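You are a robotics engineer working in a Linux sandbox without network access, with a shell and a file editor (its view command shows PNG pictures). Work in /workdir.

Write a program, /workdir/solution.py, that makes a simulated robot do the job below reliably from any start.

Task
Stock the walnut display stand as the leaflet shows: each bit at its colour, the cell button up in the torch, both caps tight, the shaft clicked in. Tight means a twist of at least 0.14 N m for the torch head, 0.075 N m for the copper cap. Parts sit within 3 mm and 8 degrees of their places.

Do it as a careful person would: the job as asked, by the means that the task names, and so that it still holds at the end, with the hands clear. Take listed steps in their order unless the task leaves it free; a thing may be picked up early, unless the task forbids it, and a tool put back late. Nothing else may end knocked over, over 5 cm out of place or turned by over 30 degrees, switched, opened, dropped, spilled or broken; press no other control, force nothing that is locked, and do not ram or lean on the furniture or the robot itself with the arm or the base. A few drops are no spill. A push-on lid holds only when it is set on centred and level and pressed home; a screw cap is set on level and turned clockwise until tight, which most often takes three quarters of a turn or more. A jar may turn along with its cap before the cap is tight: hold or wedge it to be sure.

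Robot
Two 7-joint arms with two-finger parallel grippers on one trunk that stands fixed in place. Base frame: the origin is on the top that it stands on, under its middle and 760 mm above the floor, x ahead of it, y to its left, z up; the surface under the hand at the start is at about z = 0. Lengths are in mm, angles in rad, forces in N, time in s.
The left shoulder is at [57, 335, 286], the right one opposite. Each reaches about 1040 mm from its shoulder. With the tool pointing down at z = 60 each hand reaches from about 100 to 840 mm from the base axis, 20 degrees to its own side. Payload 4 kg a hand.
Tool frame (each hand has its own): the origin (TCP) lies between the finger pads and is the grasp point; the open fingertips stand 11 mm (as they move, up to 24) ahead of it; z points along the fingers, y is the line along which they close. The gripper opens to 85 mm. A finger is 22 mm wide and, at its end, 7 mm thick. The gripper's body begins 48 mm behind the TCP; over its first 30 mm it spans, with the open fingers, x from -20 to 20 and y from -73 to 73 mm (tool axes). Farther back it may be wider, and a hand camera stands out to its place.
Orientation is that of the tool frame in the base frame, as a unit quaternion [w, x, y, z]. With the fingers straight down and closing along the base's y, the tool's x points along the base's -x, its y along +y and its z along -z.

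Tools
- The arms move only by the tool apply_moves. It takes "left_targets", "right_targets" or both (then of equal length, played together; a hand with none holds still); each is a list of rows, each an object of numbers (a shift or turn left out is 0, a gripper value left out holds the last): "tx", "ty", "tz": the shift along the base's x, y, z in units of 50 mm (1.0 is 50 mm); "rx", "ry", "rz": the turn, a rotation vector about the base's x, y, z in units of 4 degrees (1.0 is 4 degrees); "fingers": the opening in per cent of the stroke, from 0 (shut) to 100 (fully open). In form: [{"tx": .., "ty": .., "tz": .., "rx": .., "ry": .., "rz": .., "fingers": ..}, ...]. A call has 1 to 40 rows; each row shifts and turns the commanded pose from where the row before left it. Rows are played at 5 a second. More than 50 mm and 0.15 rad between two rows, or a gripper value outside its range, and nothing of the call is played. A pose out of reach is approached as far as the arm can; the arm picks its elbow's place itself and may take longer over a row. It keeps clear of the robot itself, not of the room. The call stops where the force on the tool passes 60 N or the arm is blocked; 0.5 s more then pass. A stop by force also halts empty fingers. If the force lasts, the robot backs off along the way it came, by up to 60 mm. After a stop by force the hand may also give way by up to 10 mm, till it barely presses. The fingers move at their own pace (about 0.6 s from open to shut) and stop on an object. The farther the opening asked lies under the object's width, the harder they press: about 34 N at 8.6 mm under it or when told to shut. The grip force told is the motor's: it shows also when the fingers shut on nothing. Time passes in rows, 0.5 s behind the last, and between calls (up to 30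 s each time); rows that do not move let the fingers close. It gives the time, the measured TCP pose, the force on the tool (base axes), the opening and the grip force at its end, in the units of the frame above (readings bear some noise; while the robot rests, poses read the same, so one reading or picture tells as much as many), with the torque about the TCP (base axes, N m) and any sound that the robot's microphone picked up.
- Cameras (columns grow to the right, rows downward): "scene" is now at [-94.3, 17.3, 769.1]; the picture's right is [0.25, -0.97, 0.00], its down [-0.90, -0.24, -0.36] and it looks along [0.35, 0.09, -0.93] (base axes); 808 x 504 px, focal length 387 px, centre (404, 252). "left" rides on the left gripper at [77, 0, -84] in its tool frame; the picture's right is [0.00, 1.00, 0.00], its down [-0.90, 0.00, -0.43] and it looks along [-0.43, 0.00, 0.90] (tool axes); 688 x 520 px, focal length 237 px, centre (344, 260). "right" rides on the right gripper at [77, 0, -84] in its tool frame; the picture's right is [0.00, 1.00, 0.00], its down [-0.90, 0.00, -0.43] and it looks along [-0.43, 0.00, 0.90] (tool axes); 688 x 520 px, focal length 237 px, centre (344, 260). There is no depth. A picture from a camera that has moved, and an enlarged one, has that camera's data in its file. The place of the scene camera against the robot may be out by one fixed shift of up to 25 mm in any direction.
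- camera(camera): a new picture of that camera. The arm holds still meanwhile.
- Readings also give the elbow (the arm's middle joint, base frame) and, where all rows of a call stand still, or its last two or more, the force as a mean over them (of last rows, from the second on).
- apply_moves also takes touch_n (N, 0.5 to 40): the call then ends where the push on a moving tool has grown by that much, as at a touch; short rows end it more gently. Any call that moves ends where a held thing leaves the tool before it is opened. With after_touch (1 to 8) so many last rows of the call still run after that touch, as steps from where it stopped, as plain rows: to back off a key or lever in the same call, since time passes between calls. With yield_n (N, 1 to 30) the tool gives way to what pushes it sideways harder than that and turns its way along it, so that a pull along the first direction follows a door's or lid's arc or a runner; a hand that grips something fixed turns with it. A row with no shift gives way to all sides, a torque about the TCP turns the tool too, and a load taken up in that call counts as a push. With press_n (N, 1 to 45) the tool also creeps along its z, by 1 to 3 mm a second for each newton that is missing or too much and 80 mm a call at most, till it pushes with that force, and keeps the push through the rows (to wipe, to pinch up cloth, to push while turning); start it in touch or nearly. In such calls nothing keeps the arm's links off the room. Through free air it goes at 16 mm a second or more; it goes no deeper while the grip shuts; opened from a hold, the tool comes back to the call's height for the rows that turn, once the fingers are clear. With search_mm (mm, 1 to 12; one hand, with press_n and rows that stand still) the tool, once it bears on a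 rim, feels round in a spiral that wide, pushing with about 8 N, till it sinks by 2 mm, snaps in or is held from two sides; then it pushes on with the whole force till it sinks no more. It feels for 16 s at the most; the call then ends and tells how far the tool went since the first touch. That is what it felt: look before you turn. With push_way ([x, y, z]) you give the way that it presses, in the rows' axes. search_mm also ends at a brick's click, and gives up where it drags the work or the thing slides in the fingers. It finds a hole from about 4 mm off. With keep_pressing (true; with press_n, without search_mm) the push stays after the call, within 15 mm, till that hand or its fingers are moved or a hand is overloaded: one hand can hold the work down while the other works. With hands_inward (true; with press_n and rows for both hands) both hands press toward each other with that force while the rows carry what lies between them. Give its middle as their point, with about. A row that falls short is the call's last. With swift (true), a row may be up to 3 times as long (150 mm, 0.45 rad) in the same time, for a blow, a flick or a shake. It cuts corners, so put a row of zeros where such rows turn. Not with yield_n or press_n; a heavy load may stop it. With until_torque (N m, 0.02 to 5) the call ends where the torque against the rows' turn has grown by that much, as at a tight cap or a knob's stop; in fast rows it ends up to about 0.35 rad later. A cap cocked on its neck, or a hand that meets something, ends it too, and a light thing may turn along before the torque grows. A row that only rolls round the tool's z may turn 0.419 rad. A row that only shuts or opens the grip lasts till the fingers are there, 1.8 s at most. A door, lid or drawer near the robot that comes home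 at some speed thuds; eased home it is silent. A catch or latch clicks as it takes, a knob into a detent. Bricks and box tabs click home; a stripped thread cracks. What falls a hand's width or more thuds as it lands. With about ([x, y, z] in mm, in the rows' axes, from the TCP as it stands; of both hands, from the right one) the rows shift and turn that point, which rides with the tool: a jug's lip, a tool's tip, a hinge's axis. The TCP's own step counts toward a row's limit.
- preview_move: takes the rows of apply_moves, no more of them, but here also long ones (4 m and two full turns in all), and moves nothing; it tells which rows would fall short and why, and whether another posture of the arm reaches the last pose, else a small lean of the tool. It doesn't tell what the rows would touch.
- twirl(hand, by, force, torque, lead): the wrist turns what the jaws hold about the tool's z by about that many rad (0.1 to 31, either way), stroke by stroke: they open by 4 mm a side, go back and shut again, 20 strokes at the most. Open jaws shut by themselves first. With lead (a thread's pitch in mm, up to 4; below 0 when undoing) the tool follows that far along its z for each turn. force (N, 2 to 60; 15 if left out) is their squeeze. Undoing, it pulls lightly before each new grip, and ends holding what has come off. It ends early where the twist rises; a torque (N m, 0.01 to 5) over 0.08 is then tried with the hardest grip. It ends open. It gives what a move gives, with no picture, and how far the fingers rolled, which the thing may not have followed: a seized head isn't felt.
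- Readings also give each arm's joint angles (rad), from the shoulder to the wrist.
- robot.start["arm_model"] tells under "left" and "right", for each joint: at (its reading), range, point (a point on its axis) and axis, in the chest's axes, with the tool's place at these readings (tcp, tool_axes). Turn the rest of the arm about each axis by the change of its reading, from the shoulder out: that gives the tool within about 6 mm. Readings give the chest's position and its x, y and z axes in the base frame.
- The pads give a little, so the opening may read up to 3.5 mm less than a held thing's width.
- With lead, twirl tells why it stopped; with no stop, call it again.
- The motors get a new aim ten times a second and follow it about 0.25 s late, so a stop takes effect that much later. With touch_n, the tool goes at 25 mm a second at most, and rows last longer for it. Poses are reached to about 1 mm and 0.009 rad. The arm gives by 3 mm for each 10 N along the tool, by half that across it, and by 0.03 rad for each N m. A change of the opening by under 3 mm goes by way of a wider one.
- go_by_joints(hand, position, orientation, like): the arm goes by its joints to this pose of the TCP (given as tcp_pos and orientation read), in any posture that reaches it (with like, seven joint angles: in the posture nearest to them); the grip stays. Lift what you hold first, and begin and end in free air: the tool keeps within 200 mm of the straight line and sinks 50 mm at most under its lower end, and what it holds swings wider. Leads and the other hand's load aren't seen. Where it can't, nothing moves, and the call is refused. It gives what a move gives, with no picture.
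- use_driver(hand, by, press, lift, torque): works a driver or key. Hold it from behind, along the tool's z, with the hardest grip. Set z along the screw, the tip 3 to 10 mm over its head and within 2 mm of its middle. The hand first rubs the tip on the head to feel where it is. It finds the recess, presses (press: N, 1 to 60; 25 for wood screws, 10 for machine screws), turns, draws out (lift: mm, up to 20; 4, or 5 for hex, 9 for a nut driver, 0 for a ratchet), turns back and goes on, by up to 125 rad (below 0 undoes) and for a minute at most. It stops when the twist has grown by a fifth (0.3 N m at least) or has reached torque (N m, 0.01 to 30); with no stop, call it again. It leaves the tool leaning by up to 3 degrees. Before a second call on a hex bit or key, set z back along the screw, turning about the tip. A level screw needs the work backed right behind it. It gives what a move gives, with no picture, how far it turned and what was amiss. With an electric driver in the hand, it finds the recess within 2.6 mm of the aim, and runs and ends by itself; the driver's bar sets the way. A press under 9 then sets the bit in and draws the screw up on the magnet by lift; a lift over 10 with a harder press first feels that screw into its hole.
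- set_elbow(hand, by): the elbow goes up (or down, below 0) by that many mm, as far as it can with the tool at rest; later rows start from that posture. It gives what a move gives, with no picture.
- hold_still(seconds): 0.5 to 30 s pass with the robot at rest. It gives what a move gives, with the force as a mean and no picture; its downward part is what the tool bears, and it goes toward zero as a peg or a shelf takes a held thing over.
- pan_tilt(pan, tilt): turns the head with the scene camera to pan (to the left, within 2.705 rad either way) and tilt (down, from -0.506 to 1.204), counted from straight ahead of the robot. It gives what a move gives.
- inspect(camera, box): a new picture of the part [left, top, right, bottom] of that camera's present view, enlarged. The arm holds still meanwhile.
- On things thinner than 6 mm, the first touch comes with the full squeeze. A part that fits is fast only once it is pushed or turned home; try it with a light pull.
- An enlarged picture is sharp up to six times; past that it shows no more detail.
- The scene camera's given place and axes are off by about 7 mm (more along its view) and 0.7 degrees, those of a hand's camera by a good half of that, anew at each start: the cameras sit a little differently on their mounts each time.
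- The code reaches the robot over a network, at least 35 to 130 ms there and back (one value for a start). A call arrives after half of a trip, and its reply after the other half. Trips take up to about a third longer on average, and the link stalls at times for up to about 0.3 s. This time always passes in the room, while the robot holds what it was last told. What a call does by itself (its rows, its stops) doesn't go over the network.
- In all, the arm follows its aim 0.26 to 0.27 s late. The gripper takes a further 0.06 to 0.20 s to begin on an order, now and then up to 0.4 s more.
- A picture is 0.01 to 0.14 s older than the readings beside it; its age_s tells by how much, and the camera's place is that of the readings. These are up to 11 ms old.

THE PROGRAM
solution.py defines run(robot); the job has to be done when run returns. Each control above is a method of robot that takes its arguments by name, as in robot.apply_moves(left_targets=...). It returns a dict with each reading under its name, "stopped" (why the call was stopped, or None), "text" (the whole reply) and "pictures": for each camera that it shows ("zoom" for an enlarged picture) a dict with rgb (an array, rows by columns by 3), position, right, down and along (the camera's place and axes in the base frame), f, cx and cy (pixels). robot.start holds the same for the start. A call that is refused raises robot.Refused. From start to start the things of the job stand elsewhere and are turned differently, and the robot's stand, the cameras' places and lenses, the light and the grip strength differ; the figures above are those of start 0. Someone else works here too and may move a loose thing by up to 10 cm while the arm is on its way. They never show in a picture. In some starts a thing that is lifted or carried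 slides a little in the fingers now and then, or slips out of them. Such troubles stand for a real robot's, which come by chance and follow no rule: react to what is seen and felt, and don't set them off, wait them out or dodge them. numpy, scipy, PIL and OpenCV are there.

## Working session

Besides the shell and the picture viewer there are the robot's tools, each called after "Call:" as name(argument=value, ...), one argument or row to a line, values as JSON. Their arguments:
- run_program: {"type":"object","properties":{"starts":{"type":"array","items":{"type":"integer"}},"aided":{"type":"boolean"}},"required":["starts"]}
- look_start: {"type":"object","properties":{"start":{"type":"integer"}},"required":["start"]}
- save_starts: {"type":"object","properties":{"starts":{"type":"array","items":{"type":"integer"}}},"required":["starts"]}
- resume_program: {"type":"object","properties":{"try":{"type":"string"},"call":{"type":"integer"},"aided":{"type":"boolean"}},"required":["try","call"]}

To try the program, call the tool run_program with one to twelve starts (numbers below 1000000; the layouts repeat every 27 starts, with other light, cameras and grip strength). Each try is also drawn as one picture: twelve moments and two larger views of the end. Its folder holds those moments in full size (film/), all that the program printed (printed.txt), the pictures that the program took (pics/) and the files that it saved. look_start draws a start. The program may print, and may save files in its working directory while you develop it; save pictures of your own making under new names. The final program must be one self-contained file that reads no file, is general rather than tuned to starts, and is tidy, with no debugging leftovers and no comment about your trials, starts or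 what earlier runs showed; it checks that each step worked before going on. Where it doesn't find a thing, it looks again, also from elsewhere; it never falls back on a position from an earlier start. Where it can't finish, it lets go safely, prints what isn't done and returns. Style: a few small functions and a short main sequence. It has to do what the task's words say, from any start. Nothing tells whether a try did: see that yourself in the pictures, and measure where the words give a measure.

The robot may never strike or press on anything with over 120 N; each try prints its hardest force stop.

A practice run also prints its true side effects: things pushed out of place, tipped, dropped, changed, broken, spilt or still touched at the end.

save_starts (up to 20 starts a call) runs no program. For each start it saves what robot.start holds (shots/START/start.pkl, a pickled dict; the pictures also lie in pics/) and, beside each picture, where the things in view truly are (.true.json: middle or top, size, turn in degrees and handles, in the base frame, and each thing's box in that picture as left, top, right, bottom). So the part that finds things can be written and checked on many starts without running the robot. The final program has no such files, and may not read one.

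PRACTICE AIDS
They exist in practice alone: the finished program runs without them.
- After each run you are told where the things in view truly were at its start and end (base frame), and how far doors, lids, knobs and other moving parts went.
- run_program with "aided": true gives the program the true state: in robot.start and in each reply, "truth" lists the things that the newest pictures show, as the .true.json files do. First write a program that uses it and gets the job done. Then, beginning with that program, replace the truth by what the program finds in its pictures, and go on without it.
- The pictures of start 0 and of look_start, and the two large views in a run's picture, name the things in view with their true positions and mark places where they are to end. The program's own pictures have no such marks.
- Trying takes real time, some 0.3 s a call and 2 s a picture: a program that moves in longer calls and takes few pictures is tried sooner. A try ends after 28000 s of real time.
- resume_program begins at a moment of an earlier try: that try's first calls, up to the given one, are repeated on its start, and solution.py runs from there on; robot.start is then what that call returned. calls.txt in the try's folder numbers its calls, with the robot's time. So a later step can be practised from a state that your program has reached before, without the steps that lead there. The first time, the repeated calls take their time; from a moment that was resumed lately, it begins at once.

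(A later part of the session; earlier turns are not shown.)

Call:
run_program(
  starts=[190,191,193,194,198,199,201,202,203,207],
  aided=true,
)

```text
start 190: the program ran to its end; ended at 1074 s after 474 calls; force stops 0; side effects: none; picture: runs/041_start190/film.png
truly, at the start (base frame, mm): walnut display stand middle [259.0, -15.0, 16.0], turned -87.0 degrees; torch barrel middle [513.0, -258.0, 36.0], turned 36.0 degrees; driver handle middle [470.0, 262.0, 39.0], turned -86.0 degrees; copper capsule middle [241.0, -339.0, 26.0], turned -19.0 degrees; pocket pen middle [315.0, -277.0, 65.0], turned -90.0 degrees; mini pry bar middle [335.0, -305.0, 55.0], turned -90.0 degrees; purple cell middle [331.0, -245.0, 38.0], turned -90.0 degrees; bit rail middle [192.0, 235.0, 27.0], turned -89.0 degrees; long red bit middle [233.0, 236.0, 30.0], turned -89.0 degrees; long orange bit middle [272.0, 194.0, 30.0], turned -89.0 degrees; long green bit middle [232.0, 278.0, 30.0], turned -89.0 degrees; long white bit middle [234.0, 194.0, 30.0], turned -89.0 degrees; brass token middle [215.0, -292.0, 23.0], turned -90.0 degrees; torch head middle [273.0, -209.0, 34.0], turned -90.0 degrees; extension shaft middle [315.0, 207.0, 36.0], turned -89.0 degrees; copper cap middle [269.0, -257.0, 28.0], turned -90.0 degrees
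truly, at the end (base frame, mm): walnut display stand middle [259.0, -15.0, 16.0], turned -87.0 degrees; torch barrel middle [281.0, 88.0, 46.0], turned -148.0 degrees; driver handle middle [284.0, 36.0, 49.0], turned 93.0 degrees; copper capsule middle [287.0, -14.0, 36.0], turned 87.0 degrees; pocket pen middle [290.0, -62.0, 70.0], turned -57.0 degrees; mini pry bar middle [292.0, -114.0, 60.0], turned -87.0 degrees; bit rail middle [229.0, 38.0, 34.0], turned -87.0 degrees; long red bit middle [233.0, 235.0, 30.0], turned -89.0 degrees; long orange bit middle [272.0, 194.0, 30.0], turned -89.0 degrees; long green bit middle [232.0, 277.0, 30.0], turned -89.0 degrees; long blue bit middle [271.0, 236.0, 30.0], turned -89.0 degrees; brass compass middle [235.0, -65.0, 35.0], turned -87.0 degrees; brass token middle [237.0, -120.0, 40.0], turned 93.0 degrees; torch head middle [281.0, 88.0, 89.0], turned -88.0 degrees; extension shaft middle [284.0, 36.0, 104.0], turned -87.0 degrees; copper cap middle [287.0, -14.0, 63.0], turned -108.0 degrees
1005s Not seen so far: token

start 191: the program ran to its end; ended at 1610 s after 860 calls; force stops 0; side effects: none; picture: runs/041_start191/film.png
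truly, at the start (base frame, mm): walnut display stand middle [211.0, 44.0, 16.0], turned -51.0 degrees; torch barrel middle [329.0, -155.0, 41.0], turned -90.0 degrees; driver handle middle [397.0, 307.0, 39.0], turned 92.0 degrees; copper capsule middle [467.0, -270.0, 26.0], turned 179.0 degrees; pocket pen middle [315.0, -227.0, 65.0], turned -90.0 degrees; mini pry bar middle [335.0, -255.0, 55.0], turned -90.0 degrees; purple cell middle [471.0, -192.0, 33.0], turned -8.0 degrees; bit rail middle [210.0, 275.0, 27.0], turned -90.0 degrees; long red bit middle [251.0, 275.0, 30.0], turned -90.0 degrees; long orange bit middle [289.0, 233.0, 30.0], turned -90.0 degrees; long yellow bit middle [289.0, 317.0, 30.0], turned -90.0 degrees; long green bit middle [251.0, 317.0, 30.0], turned -90.0 degrees; long blue bit middle [289.0, 275.0, 30.0], turned -90.0 degrees; long white bit middle [251.0, 233.0, 30.0], turned -90.0 degrees; brass compass middle [217.0, -171.0, 28.0], turned -90.0 degrees; brass token middle [215.0, -242.0, 23.0], turned -90.0 degrees
truly, at the end (base frame, mm): walnut display stand middle [212.0, 45.0, 16.0], turned -52.0 degrees; torch barrel middle [171.0, 142.0, 46.0], turned -52.0 degrees; driver handle middle [203.0, 102.0, 49.0], turned -52.0 degrees; copper capsule middle [234.0, 62.0, 36.0], turned -172.0 degrees; pocket pen middle [262.0, 22.0, 70.0], turned -40.0 degrees; mini pry bar middle [296.0, -16.0, 60.0], turned -52.0 degrees; purple cell middle [171.0, 142.0, 48.0], turned 55.0 degrees; bit rail middle [157.0, 70.0, 34.0], turned -52.0 degrees; long orange bit middle [301.0, 257.0, 30.0], turned -85.0 degrees; long yellow bit middle [293.0, 340.0, 30.0], turned -85.0 degrees; long blue bit middle [297.0, 298.0, 30.0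], turned -85.0 degrees; brass compass middle [221.0, -10.0, 35.0], turned -51.0 degrees; brass token middle [255.0, -54.0, 40.0], turned -52.0 degrees; torch head middle [316.0, -196.0, 34.0], turned -96.0 degrees; extension shaft middle [203.0, 102.0, 105.0], turned 121.0 degrees; copper cap middle [234.0, 62.0, 63.0], turned -97.0 degrees
561s torch head: the torch head is not where it was
618s Not seen so far: torch head
641s Not seen so far: torch head
761s Not seen so far: torch head
876s extension shaft: the grey tray had to be drawn aside
1461s bit rail: the bit rail could not be put back

start 193: the program ran to its end; ended at 1607 s after 844 calls; force stops 0; side effects: none; picture: runs/041_start193/film.png
truly, at the start (base frame, mm): walnut display stand middle [249.0, -80.0, 16.0], turned -86.0 degrees; torch barrel middle [398.0, -318.0, 36.0], turned 71.0 degrees; driver handle middle [477.0, 194.0, 39.0], turned 162.0 degrees; copper capsule middle [356.0, -389.0, 26.0], turned -178.0 degrees; pocket pen middle [315.0, -327.0, 65.0], turned -90.0 degrees; mini pry bar middle [335.0, -355.0, 55.0], turned -90.0 degrees; purple cell middle [331.0, -295.0, 38.0], turned -90.0 degrees; bit rail middle [186.0, 164.0, 27.0], turned -84.0 degrees; long red bit middle [227.0, 168.0, 30.0], turned -84.0 degrees; long orange bit middle [269.0, 130.0, 30.0], turned -84.0 degrees; long yellow bit middle [260.0, 214.0, 30.0], turned -84.0 degrees; long green bit middle [223.0, 210.0, 30.0], turned -84.0 degrees; long blue bit middle [264.0, 172.0, 30.0], turned -84.0 degrees; long white bit middle [231.0, 126.0, 30.0], turned -84.0 degrees; brass compass middle [217.0, -271.0, 28.0], turned -90.0 degrees; brass token middle [215.0, -342.0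, 23.0], turned -90.0 degrees
truly, at the end (base frame, mm): walnut display stand middle [249.0, -80.0, 16.0], turned -86.0 degrees; torch barrel middle [269.0, 24.0, 46.0], turned -29.0 degrees; driver handle middle [273.0, -28.0, 49.0], turned -26.0 degrees; copper capsule middle [277.0, -77.0, 36.0], turned -150.0 degrees; pocket pen middle [281.0, -125.0, 70.0], turned -56.0 degrees; mini pry bar middle [287.0, -176.0, 60.0], turned 94.0 degrees; purple cell middle [269.0, 24.0, 48.0], turned -133.0 degrees; bit rail middle [218.0, -28.0, 34.0], turned -86.0 degrees; long red bit middle [227.0, 168.0, 30.0], turned -84.0 degrees; long orange bit middle [269.0, 130.0, 30.0], turned -84.0 degrees; long yellow bit middle [260.0, 214.0, 30.0], turned -84.0 degrees; long green bit middle [222.0, 210.0, 30.0], turned -84.0 degrees; long blue bit middle [264.0, 172.0, 30.0], turned -84.0 degrees; long white bit middle [231.0, 127.0, 30.0], turned -84.0 degrees; brass compass middle [225.0, -130.0, 35.0], turned -86.0 degrees; brass token middle [230.0, -184.0, 40.0], turned -86.0 degrees
460s torch barrel: the torch barrel does not go in
640s torch barrel: the torch barrel could not be put back

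start 194: the program ran to its end; ended at 929 s after 410 calls; force stops 0; side effects: none; picture: runs/041_start194/film.png
truly, at the start (base frame, mm): walnut display stand middle [195.0, -11.0, 16.0], turned 118.0 degrees; torch barrel middle [338.0, 121.0, 36.0], turned -64.0 degrees; driver handle middle [375.0, 262.0, 39.0], turned -124.0 degrees; copper capsule middle [449.0, -319.0, 26.0], turned -72.0 degrees; pocket pen middle [314.0, -276.0, 65.0], turned -89.0 degrees; mini pry bar middle [335.0, -304.0, 55.0], turned -89.0 degrees; purple cell middle [389.0, -252.0, 33.0], turned 162.0 degrees; bit rail middle [203.0, 226.0, 27.0], turned -87.0 degrees; long red bit middle [244.0, 228.0, 30.0], turned -87.0 degrees; long orange bit middle [284.0, 188.0, 30.0], turned -87.0 degrees; long yellow bit middle [280.0, 272.0, 30.0], turned -87.0 degrees; long green bit middle [242.0, 270.0, 30.0], turned -87.0 degrees; long blue bit middle [282.0, 230.0, 30.0], turned -87.0 degrees; long white bit middle [246.0, 186.0, 30.0], turned -87.0 degrees; brass compass middle [215.0, -222.0, 28.0], turned -89.0 degrees; brass token middle [214.0, -292.0, 23.0], turned -89.0 degrees
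truly, at the end (base frame, mm): walnut display stand middle [195.0, -11.0, 16.0], turned 118.0 degrees; torch barrel middle [219.0, -114.0, 46.0], turned -63.0 degrees; driver handle middle [194.0, -68.0, 49.0], turned 179.0 degrees; copper capsule middle [170.0, -24.0, 36.0], turned -67.0 degrees; pocket pen middle [147.0, 18.0, 70.0], turned -31.0 degrees; mini pry bar middle [123.0, 64.0, 60.0], turned 118.0 degrees; purple cell middle [219.0, -114.0, 48.0], turned -96.0 degrees; bit rail middle [244.0, -45.0, 34.0], turned 118.0 degrees; long red bit middle [243.0, 228.0, 30.0], turned -87.0 degrees; long orange bit middle [283.0, 188.0, 30.0], turned -87.0 degrees; long yellow bit middle [279.0, 272.0, 30.0], turned -87.0 degrees; long green bit middle [242.0, 270.0, 30.0], turned -87.0 degrees; long blue bit middle [281.0, 230.0, 30.0], turned -87.0 degrees; long white bit middle [245.0, 186.0, 30.0], turned -87.0 degrees; brass compass middle [195.0, 44.0, 35.0], turned 119.0 degrees; brass token middle [169.0, 93.0, 40.0], turned 119.0 degrees

start 198: the program ran to its end; ended at 972 s after 424 calls; force stops 0; side effects: none; picture: runs/041_start198/film.png
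truly, at the start (base frame, mm): walnut display stand middle [244.0, -6.0, 16.0], turned -63.0 degrees; torch barrel middle [329.0, -205.0, 41.0], turned -90.0 degrees; driver handle middle [398.0, 244.0, 39.0], turned -17.0 degrees; copper capsule middle [269.0, -301.0, 31.0], turned -90.0 degrees; pocket pen middle [315.0, -277.0, 65.0], turned -90.0 degrees; mini pry bar middle [335.0, -305.0, 55.0], turned -90.0 degrees; purple cell middle [437.0, -284.0, 33.0], turned -4.0 degrees; bit rail middle [210.0, 225.0, 27.0], turned -90.0 degrees; long red bit middle [251.0, 225.0, 30.0], turned -90.0 degrees; long orange bit middle [289.0, 183.0, 30.0], turned -90.0 degrees; long yellow bit middle [289.0, 267.0, 30.0], turned -90.0 degrees; long green bit middle [251.0, 267.0, 30.0], turned -90.0 degrees; long blue bit middle [289.0, 225.0, 30.0], turned -90.0 degrees; long white bit middle [251.0, 183.0, 30.0], turned -90.0 degrees; brass compass middle [217.0, -221.0, 28.0], turned -90.0 degrees; brass token middle [215.0, -292.0, 23.0], turned -90.0 degrees
truly, at the end (base frame, mm): walnut display stand middle [244.0, -6.0, 16.0], turned -63.0 degrees; torch barrel middle [222.0, 97.0, 46.0], turned -63.0 degrees; driver handle middle [246.0, 52.0, 49.0], turned -3.0 degrees; copper capsule middle [269.0, 7.0, 36.0], turned 173.0 degrees; pocket pen middle [290.0, -36.0, 70.0], turned -48.0 degrees; mini pry bar middle [314.0, -82.0, 60.0], turned -63.0 degrees; purple cell middle [222.0, 97.0, 48.0], turned 39.0 degrees; bit rail middle [195.0, 29.0, 34.0], turned -63.0 degrees; long red bit middle [250.0, 225.0, 30.0], turned -90.0 degrees; long orange bit middle [288.0, 183.0, 30.0], turned -90.0 degrees; long yellow bit middle [289.0, 267.0, 30.0], turned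 -90.0 degrees; long green bit middle [251.0, 267.0, 30.0], turned -90.0 degrees; long blue bit middle [288.0, 225.0, 30.0], turned -90.0 degrees; long white bit middle [250.0, 183.0, 30.0], turned -90.0 degrees; brass compass middle [241.0, -61.0, 35.0], turned -62.0 degrees; brass token middle [266.0, -109.0, 40.0], turned -63.0 degrees

start 199: the program ran to its end; ended at 1810 s after 719 calls; force stops 0; side effects: none; picture: runs/041_start199/film.png
truly, at the start (base frame, mm): walnut display stand middle [237.0, 39.0, 16.0], turned -82.0 degrees; torch barrel middle [348.0, -94.0, 36.0], turned 108.0 degrees; driver handle middle [440.0, 309.0, 39.0], turned 18.0 degrees; copper capsule middle [294.0, -288.0, 26.0], turned -146.0 degrees; pocket pen middle [315.0, -227.0, 65.0], turned -90.0 degrees; mini pry bar middle [335.0, -255.0, 55.0], turned -90.0 degrees; purple cell middle [331.0, -195.0, 38.0], turned -90.0 degrees; bit rail middle [210.0, 275.0, 27.0], turned -90.0 degrees; long red bit middle [251.0, 275.0, 30.0], turned -90.0 degrees; long orange bit middle [289.0, 233.0, 30.0], turned -90.0 degrees; long yellow bit middle [289.0, 317.0, 30.0], turned -90.0 degrees; long green bit middle [251.0, 317.0, 30.0], turned -90.0 degrees; long blue bit middle [289.0, 275.0, 30.0], turned -90.0 degrees; long white bit middle [251.0, 233.0, 30.0], turned -90.0 degrees; brass compass middle [217.0, -171.0, 28.0], turned -90.0 degrees; brass token middle [215.0, -242.0, 23.0], turned -90.0 degrees
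truly, at the end (base frame, mm): walnut display stand middle [237.0, 39.0, 16.0], turned -82.0 degrees; torch barrel middle [250.0, 144.0, 46.0], turned -84.0 degrees; driver handle middle [258.0, 92.0, 49.0], turned -142.0 degrees; copper capsule middle [265.0, 43.0, 36.0], turned -89.0 degrees; pocket pen middle [272.0, -5.0, 70.0], turned -72.0 degrees; mini pry bar middle [279.0, -57.0, 60.0], turned -82.0 degrees; purple cell middle [250.0, 144.0, 48.0], turned -101.0 degrees; bit rail middle [203.0, 88.0, 34.0], turned -82.0 degrees; long red bit middle [251.0, 275.0, 30.0], turned -90.0 degrees; long orange bit middle [289.0, 233.0, 30.0], turned -90.0 degrees; long yellow bit middle [289.0, 317.0, 30.0], turned -90.0 degrees; long green bit middle [251.0, 317.0, 30.0], turned -90.0 degrees; long blue bit middle [289.0, 275.0, 30.0], turned -90.0 degrees; long white bit middle [251.0, 233.0, 30.0], turned -90.0 degrees; brass compass middle [217.0, -13.0, 35.0], turned -82.0 degrees; brass token middle [226.0, -68.0, 40.0], turned -82.0 degrees
316s copper capsule: the beige tray had to be drawn aside
398s copper capsule: the beige tray had to be drawn aside
475s copper capsule: the beige tray had to be drawn aside
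563s copper capsule: the beige tray had to be drawn aside
640s copper capsule: the beige tray had to be drawn aside
739s copper capsule: the beige tray had to be drawn aside
821s copper capsule: the beige tray had to be drawn aside
893s copper capsule: the copper capsule had to be pushed clear

start 201: the program ran to its end; ended at 1147 s after 484 calls; force stops 0; side effects: none; picture: runs/041_start201/film.png
truly, at the start (base frame, mm): walnut display stand middle [190.0, 35.0, 16.0], turned -98.0 degrees; torch barrel middle [387.0, -211.0, 36.0], turned 4.0 degrees; driver handle middle [397.0, 327.0, 39.0], turned 121.0 degrees; copper capsule middle [351.0, -256.0, 26.0], turned -32.0 degrees; pocket pen middle [265.0, -227.0, 65.0], turned -90.0 degrees; mini pry bar middle [285.0, -255.0, 55.0], turned -90.0 degrees; purple cell middle [300.0, -109.0, 33.0], turned -172.0 degrees; bit rail middle [146.0, 282.0, 27.0], turned -87.0 degrees; long orange bit middle [227.0, 244.0, 30.0], turned -87.0 degrees; long yellow bit middle [223.0, 328.0, 30.0], turned -87.0 degrees; long blue bit middle [225.0, 286.0, 30.0], turned -87.0 degrees; brass compass middle [167.0, -171.0, 28.0], turned -90.0 degrees; brass token middle [165.0, -242.0, 23.0], turned -90.0 degrees; torch head middle [223.0, -159.0, 34.0], turned -90.0 degrees; extension shaft middle [270.0, 258.0, 36.0], turned -87.0 degrees; copper cap middle [219.0, -207.0, 28.0], turned -90.0 degrees
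truly, at the end (base frame, mm): walnut display stand middle [190.0, 35.0, 16.0], turned -98.0 degrees; driver handle middle [224.0, 81.0, 49.0], turned 20.0 degrees; pocket pen middle [210.0, -16.0, 70.0], turned -98.0 degrees; mini pry bar middle [204.0, -67.0, 60.0], turned -98.0 degrees; purple cell middle [233.0, 133.0, 48.0], turned 140.0 degrees; bit rail middle [171.0, 92.0, 34.0], turned -98.0 degrees; long orange bit middle [226.0, 244.0, 30.0], turned -87.0 degrees; long yellow bit middle [223.0, 328.0, 30.0], turned -87.0 degrees; long blue bit middle [225.0, 286.0, 30.0], turned -87.0 degrees; brass compass middle [156.0, -8.0, 35.0], turned -98.0 degrees; brass token middle [148.0, -64.0, 40.0], turned -98.0 degrees; extension shaft middle [224.0, 81.0, 104.0], turned -99.0 degrees; copper cap middle [218.0, 31.0, 63.0], turned -102.0 degrees; beige foam insert middle [222.0, -205.0, 10.0], turned -90.0 degrees; display leaflet middle [425.0, 50.0, 133.0], turned -90.0 degrees; tin lid middle [420.0, -550.0, 57.0], turned -90.0 degrees
463s cell: the left hand cannot get there
536s cell: the left hand cannot get there

start 202: the program ran to its end; ended at 1148 s after 538 calls; force stops 0; side effects: none; picture: runs/041_start202/film.png
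truly, at the start (base frame, mm): walnut display stand middle [269.0, -28.0, 16.0], turned -95.0 degrees; torch barrel middle [372.0, -280.0, 36.0], turned -178.0 degrees; driver handle middle [322.0, 151.0, 39.0], turned 10.0 degrees; copper capsule middle [437.0, -310.0, 26.0], turned 7.0 degrees; pocket pen middle [315.0, -277.0, 65.0], turned -90.0 degrees; mini pry bar middle [335.0, -305.0, 55.0], turned -90.0 degrees; purple cell middle [448.0, -253.0, 33.0], turned -76.0 degrees; bit rail middle [187.0, 227.0, 27.0], turned -87.0 degrees; long red bit middle [228.0, 229.0, 30.0], turned -87.0 degrees; long orange bit middle [268.0, 189.0, 30.0], turned -87.0 degrees; long yellow bit middle [264.0, 273.0, 30.0], turned -87.0 degrees; long green bit middle [226.0, 271.0, 30.0], turned -87.0 degrees; long blue bit middle [266.0, 231.0, 30.0], turned -87.0 degrees; long white bit middle [230.0, 187.0, 30.0], turned -87.0 degrees; brass compass middle [217.0, -221.0, 28.0], turned -90.0 degrees; brass token middle [215.0, -290.0, 23.0], turned -90.0 degrees
truly, at the end (base frame, mm): walnut display stand middle [269.0, -28.0, 16.0], turned -95.0 degrees; torch barrel middle [306.0, 71.0, 46.0], turned -158.0 degrees; driver handle middle [301.0, 20.0, 49.0], turned 85.0 degrees; copper capsule middle [296.0, -30.0, 36.0], turned -40.0 degrees; pocket pen middle [292.0, -78.0, 70.0], turned 64.0 degrees; mini pry bar middle [288.0, -131.0, 60.0], turned -94.0 degrees; bit rail middle [246.0, 28.0, 34.0], turned -95.0 degrees; long red bit middle [228.0, 230.0, 30.0], turned -87.0 degrees; long orange bit middle [268.0, 190.0, 30.0], turned -87.0 degrees; long yellow bit middle [263.0, 274.0, 30.0], turned -87.0 degrees; long green bit middle [225.0, 272.0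, 30.0], turned -87.0 degrees; long blue bit middle [266.0, 232.0, 30.0], turned -87.0 degrees; long white bit middle [230.0, 188.0, 30.0], turned -87.0 degrees; brass compass middle [237.0, -73.0, 35.0], turned -95.0 degrees; brass token middle [233.0, -129.0, 40.0], turned -95.0 degrees; torch head middle [306.0, 71.0, 89.0], turned -96.0 degrees
711s pen: the right hand cannot get there
713s pen: the pen is not where it was
1026s compass: the compass is not where it was

start 203: the program ran to its end; ended at 1534 s after 690 calls; force stops 0; side effects: none; picture: runs/041_start203/film.png
truly, at the start (base frame, mm): walnut display stand middle [254.0, -28.0, 16.0], turned -86.0 degrees; torch barrel middle [385.0, -290.0, 36.0], turned 116.0 degrees; driver handle middle [462.0, 277.0, 39.0], turned 82.0 degrees; pocket pen middle [315.0, -277.0, 65.0], turned -90.0 degrees; mini pry bar middle [335.0, -305.0, 55.0], turned -90.0 degrees; purple cell middle [331.0, -245.0, 38.0], turned -90.0 degrees; bit rail middle [187.0, 217.0, 27.0], turned -90.0 degrees; long red bit middle [228.0, 216.0, 30.0], turned -90.0 degrees; long orange bit middle [266.0, 174.0, 30.0], turned -90.0 degrees; long yellow bit middle [266.0, 258.0, 30.0], turned -90.0 degrees; long green bit middle [228.0, 258.0, 30.0], turned -90.0 degrees; long blue bit middle [266.0, 216.0, 30.0], turned -90.0 degrees; long white bit middle [228.0, 174.0, 30.0], turned -90.0 degrees; brass compass middle [217.0, -221.0, 28.0], turned -90.0 degrees; torch head middle [273.0, -209.0, 34.0], turned -90.0 degrees; extension shaft middle [310.0, 186.0, 36.0], turned -90.0 degrees
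truly, at the end (base frame, mm): walnut display stand middle [254.0, -28.0, 16.0], turned -86.0 degrees; torch barrel middle [274.0, 75.0, 46.0], turned 151.0 degrees; driver handle middle [278.0, 24.0, 49.0], turned -26.0 degrees; pocket pen middle [286.0, -74.0, 70.0], turned -56.0 degrees; mini pry bar middle [290.0, -125.0, 60.0], turned -86.0 degrees; purple cell middle [274.0, 75.0, 48.0], turned -58.0 degrees; long red bit middle [228.0, 216.0, 30.0], turned -90.0 degrees; long orange bit middle [266.0, 174.0, 30.0], turned -90.0 degrees; long yellow bit middle [266.0, 258.0, 30.0], turned -90.0 degrees; long green bit middle [228.0, 258.0, 30.0], turned -90.0 degrees; long blue bit middle [266.0, 216.0, 30.0], turned -90.0 degrees; long white bit middle [228.0, 174.0, 30.0], turned -90.0 degrees; brass compass middle [231.0, -78.0, 35.0], turned -86.0 degrees; brass token middle [234.0, -134.0, 40.0], turned -86.0 degrees; torch head middle [274.0, 75.0, 89.0], turned -96.0 degrees; extension shaft middle [278.0, 24.0, 104.0], turned -85.0 degrees
239s Not seen so far: driver handle
265s Not seen so far: driver handle
434s driver handle: the driver handle is not where it was
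616s driver handle: the driver handle is not where it was

start 207: the program ran to its end; ended at 1114 s after 459 calls; force stops 0; side effects: none; picture: runs/041_start207/film.png
truly, at the start (base frame, mm): walnut display stand middle [262.0, -12.0, 16.0], turned -109.0 degrees; torch barrel middle [329.0, -205.0, 41.0], turned -90.0 degrees; driver handle middle [470.0, 271.0, 39.0], turned -117.0 degrees; copper capsule middle [255.0, -342.0, 26.0], turned 174.0 degrees; pocket pen middle [315.0, -277.0, 65.0], turned -90.0 degrees; mini pry bar middle [335.0, -305.0, 55.0], turned -90.0 degrees; purple cell middle [456.0, -251.0, 33.0], turned -118.0 degrees; bit rail middle [210.0, 225.0, 27.0], turned -90.0 degrees; long red bit middle [251.0, 225.0, 30.0], turned -90.0 degrees; long orange bit middle [289.0, 183.0, 30.0], turned -90.0 degrees; long yellow bit middle [289.0, 267.0, 30.0], turned -90.0 degrees; long green bit middle [251.0, 267.0, 30.0], turned -90.0 degrees; long blue bit middle [289.0, 225.0, 30.0], turned -90.0 degrees; long white bit middle [251.0, 183.0, 30.0], turned -90.0 degrees; brass compass middle [217.0, -221.0, 28.0], turned -90.0 degrees; brass token middle [215.0, -292.0, 23.0], turned -90.0 degrees
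truly, at the end (base frame, mm): walnut display stand middle [262.0, -12.0, 16.0], turned -109.0 degrees; torch barrel middle [322.0, 75.0, 46.0], turned -112.0 degrees; driver handle middle [305.0, 26.0, 49.0], turned 71.0 degrees; copper capsule middle [288.0, -21.0, 36.0], turned 67.0 degrees; pocket pen middle [272.0, -67.0, 70.0], turned -50.0 degrees; mini pry bar middle [255.0, -115.0, 60.0], turned 71.0 degrees; bit rail middle [254.0, 48.0, 34.0], turned -110.0 degrees; long red bit middle [251.0, 225.0, 30.0], turned -93.0 degrees; long orange bit middle [290.0, 183.0, 30.0], turned -90.0 degrees; long yellow bit middle [289.0, 267.0, 30.0], turned -90.0 degrees; long green bit middle [251.0, 267.0, 30.0], turned -90.0 degrees; long blue bit middle [289.0, 224.0, 30.0], turned -90.0 degrees; long white bit middle [251.0, 183.0, 30.0], turned -90.0 degrees; brass compass middle [221.0, -47.0, 35.0], turned -110.0 degrees; brass token middle [202.0, -101.0, 40.0], turned -109.0 degrees; torch head middle [322.0, 75.0, 89.0], turned -96.0 degrees
```

```bash
cd /workdir; cp dev/bak/solution031.py solution.py; ls dev/bak; wc -l dev/src/*.py; cat dev/build.sh; cat dev/lk
```

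```text
solution031.py
src017
src019
src020
src022
src023
src024
src025
src026
src028
src031
src039
src041
   441 dev/src/a_model.py
   625 dev/src/b_vision.py
   201 dev/src/c_motion.py
   282 dev/src/d_plan.py
   644 dev/src/e_job.py
  2193 total
#!/bin/bash
# usage: build.sh [clean | off | python dict]   (off: only the offline dev build)
cd /workdir/dev; cat src/[a-z]_*.py > main.py
(cat main.py; cat hook.py) > devbuild.py
if [ "$1" = clean ]; then cp main.py ../solution.py; elif [ "$1" != off ]; then (cat main.py; sed "s|^#CFG|_CFG = ${1:-{\}}|" hook.py) > ../solution.py; fi
python3 -m py_compile devbuild.py ../solution.py && wc -l main.py
#!/bin/bash
# key lines: lk run from to
grep "settle\|plan_move\|PRINT\|=====\|VETO\|insert\|FORCED$4" /workdir/runs/$1/log.txt | awk -v a=$2 -v b=$3 '{n=substr($0,2,3)+0; if(n>=a&&n<=b) print}' | sed 's/  */ /g; s/ [0-9.]*s$//; s/^\[ *\([0-9]*\) [0-9.]*\]/\1/' | cut -c1-165
```

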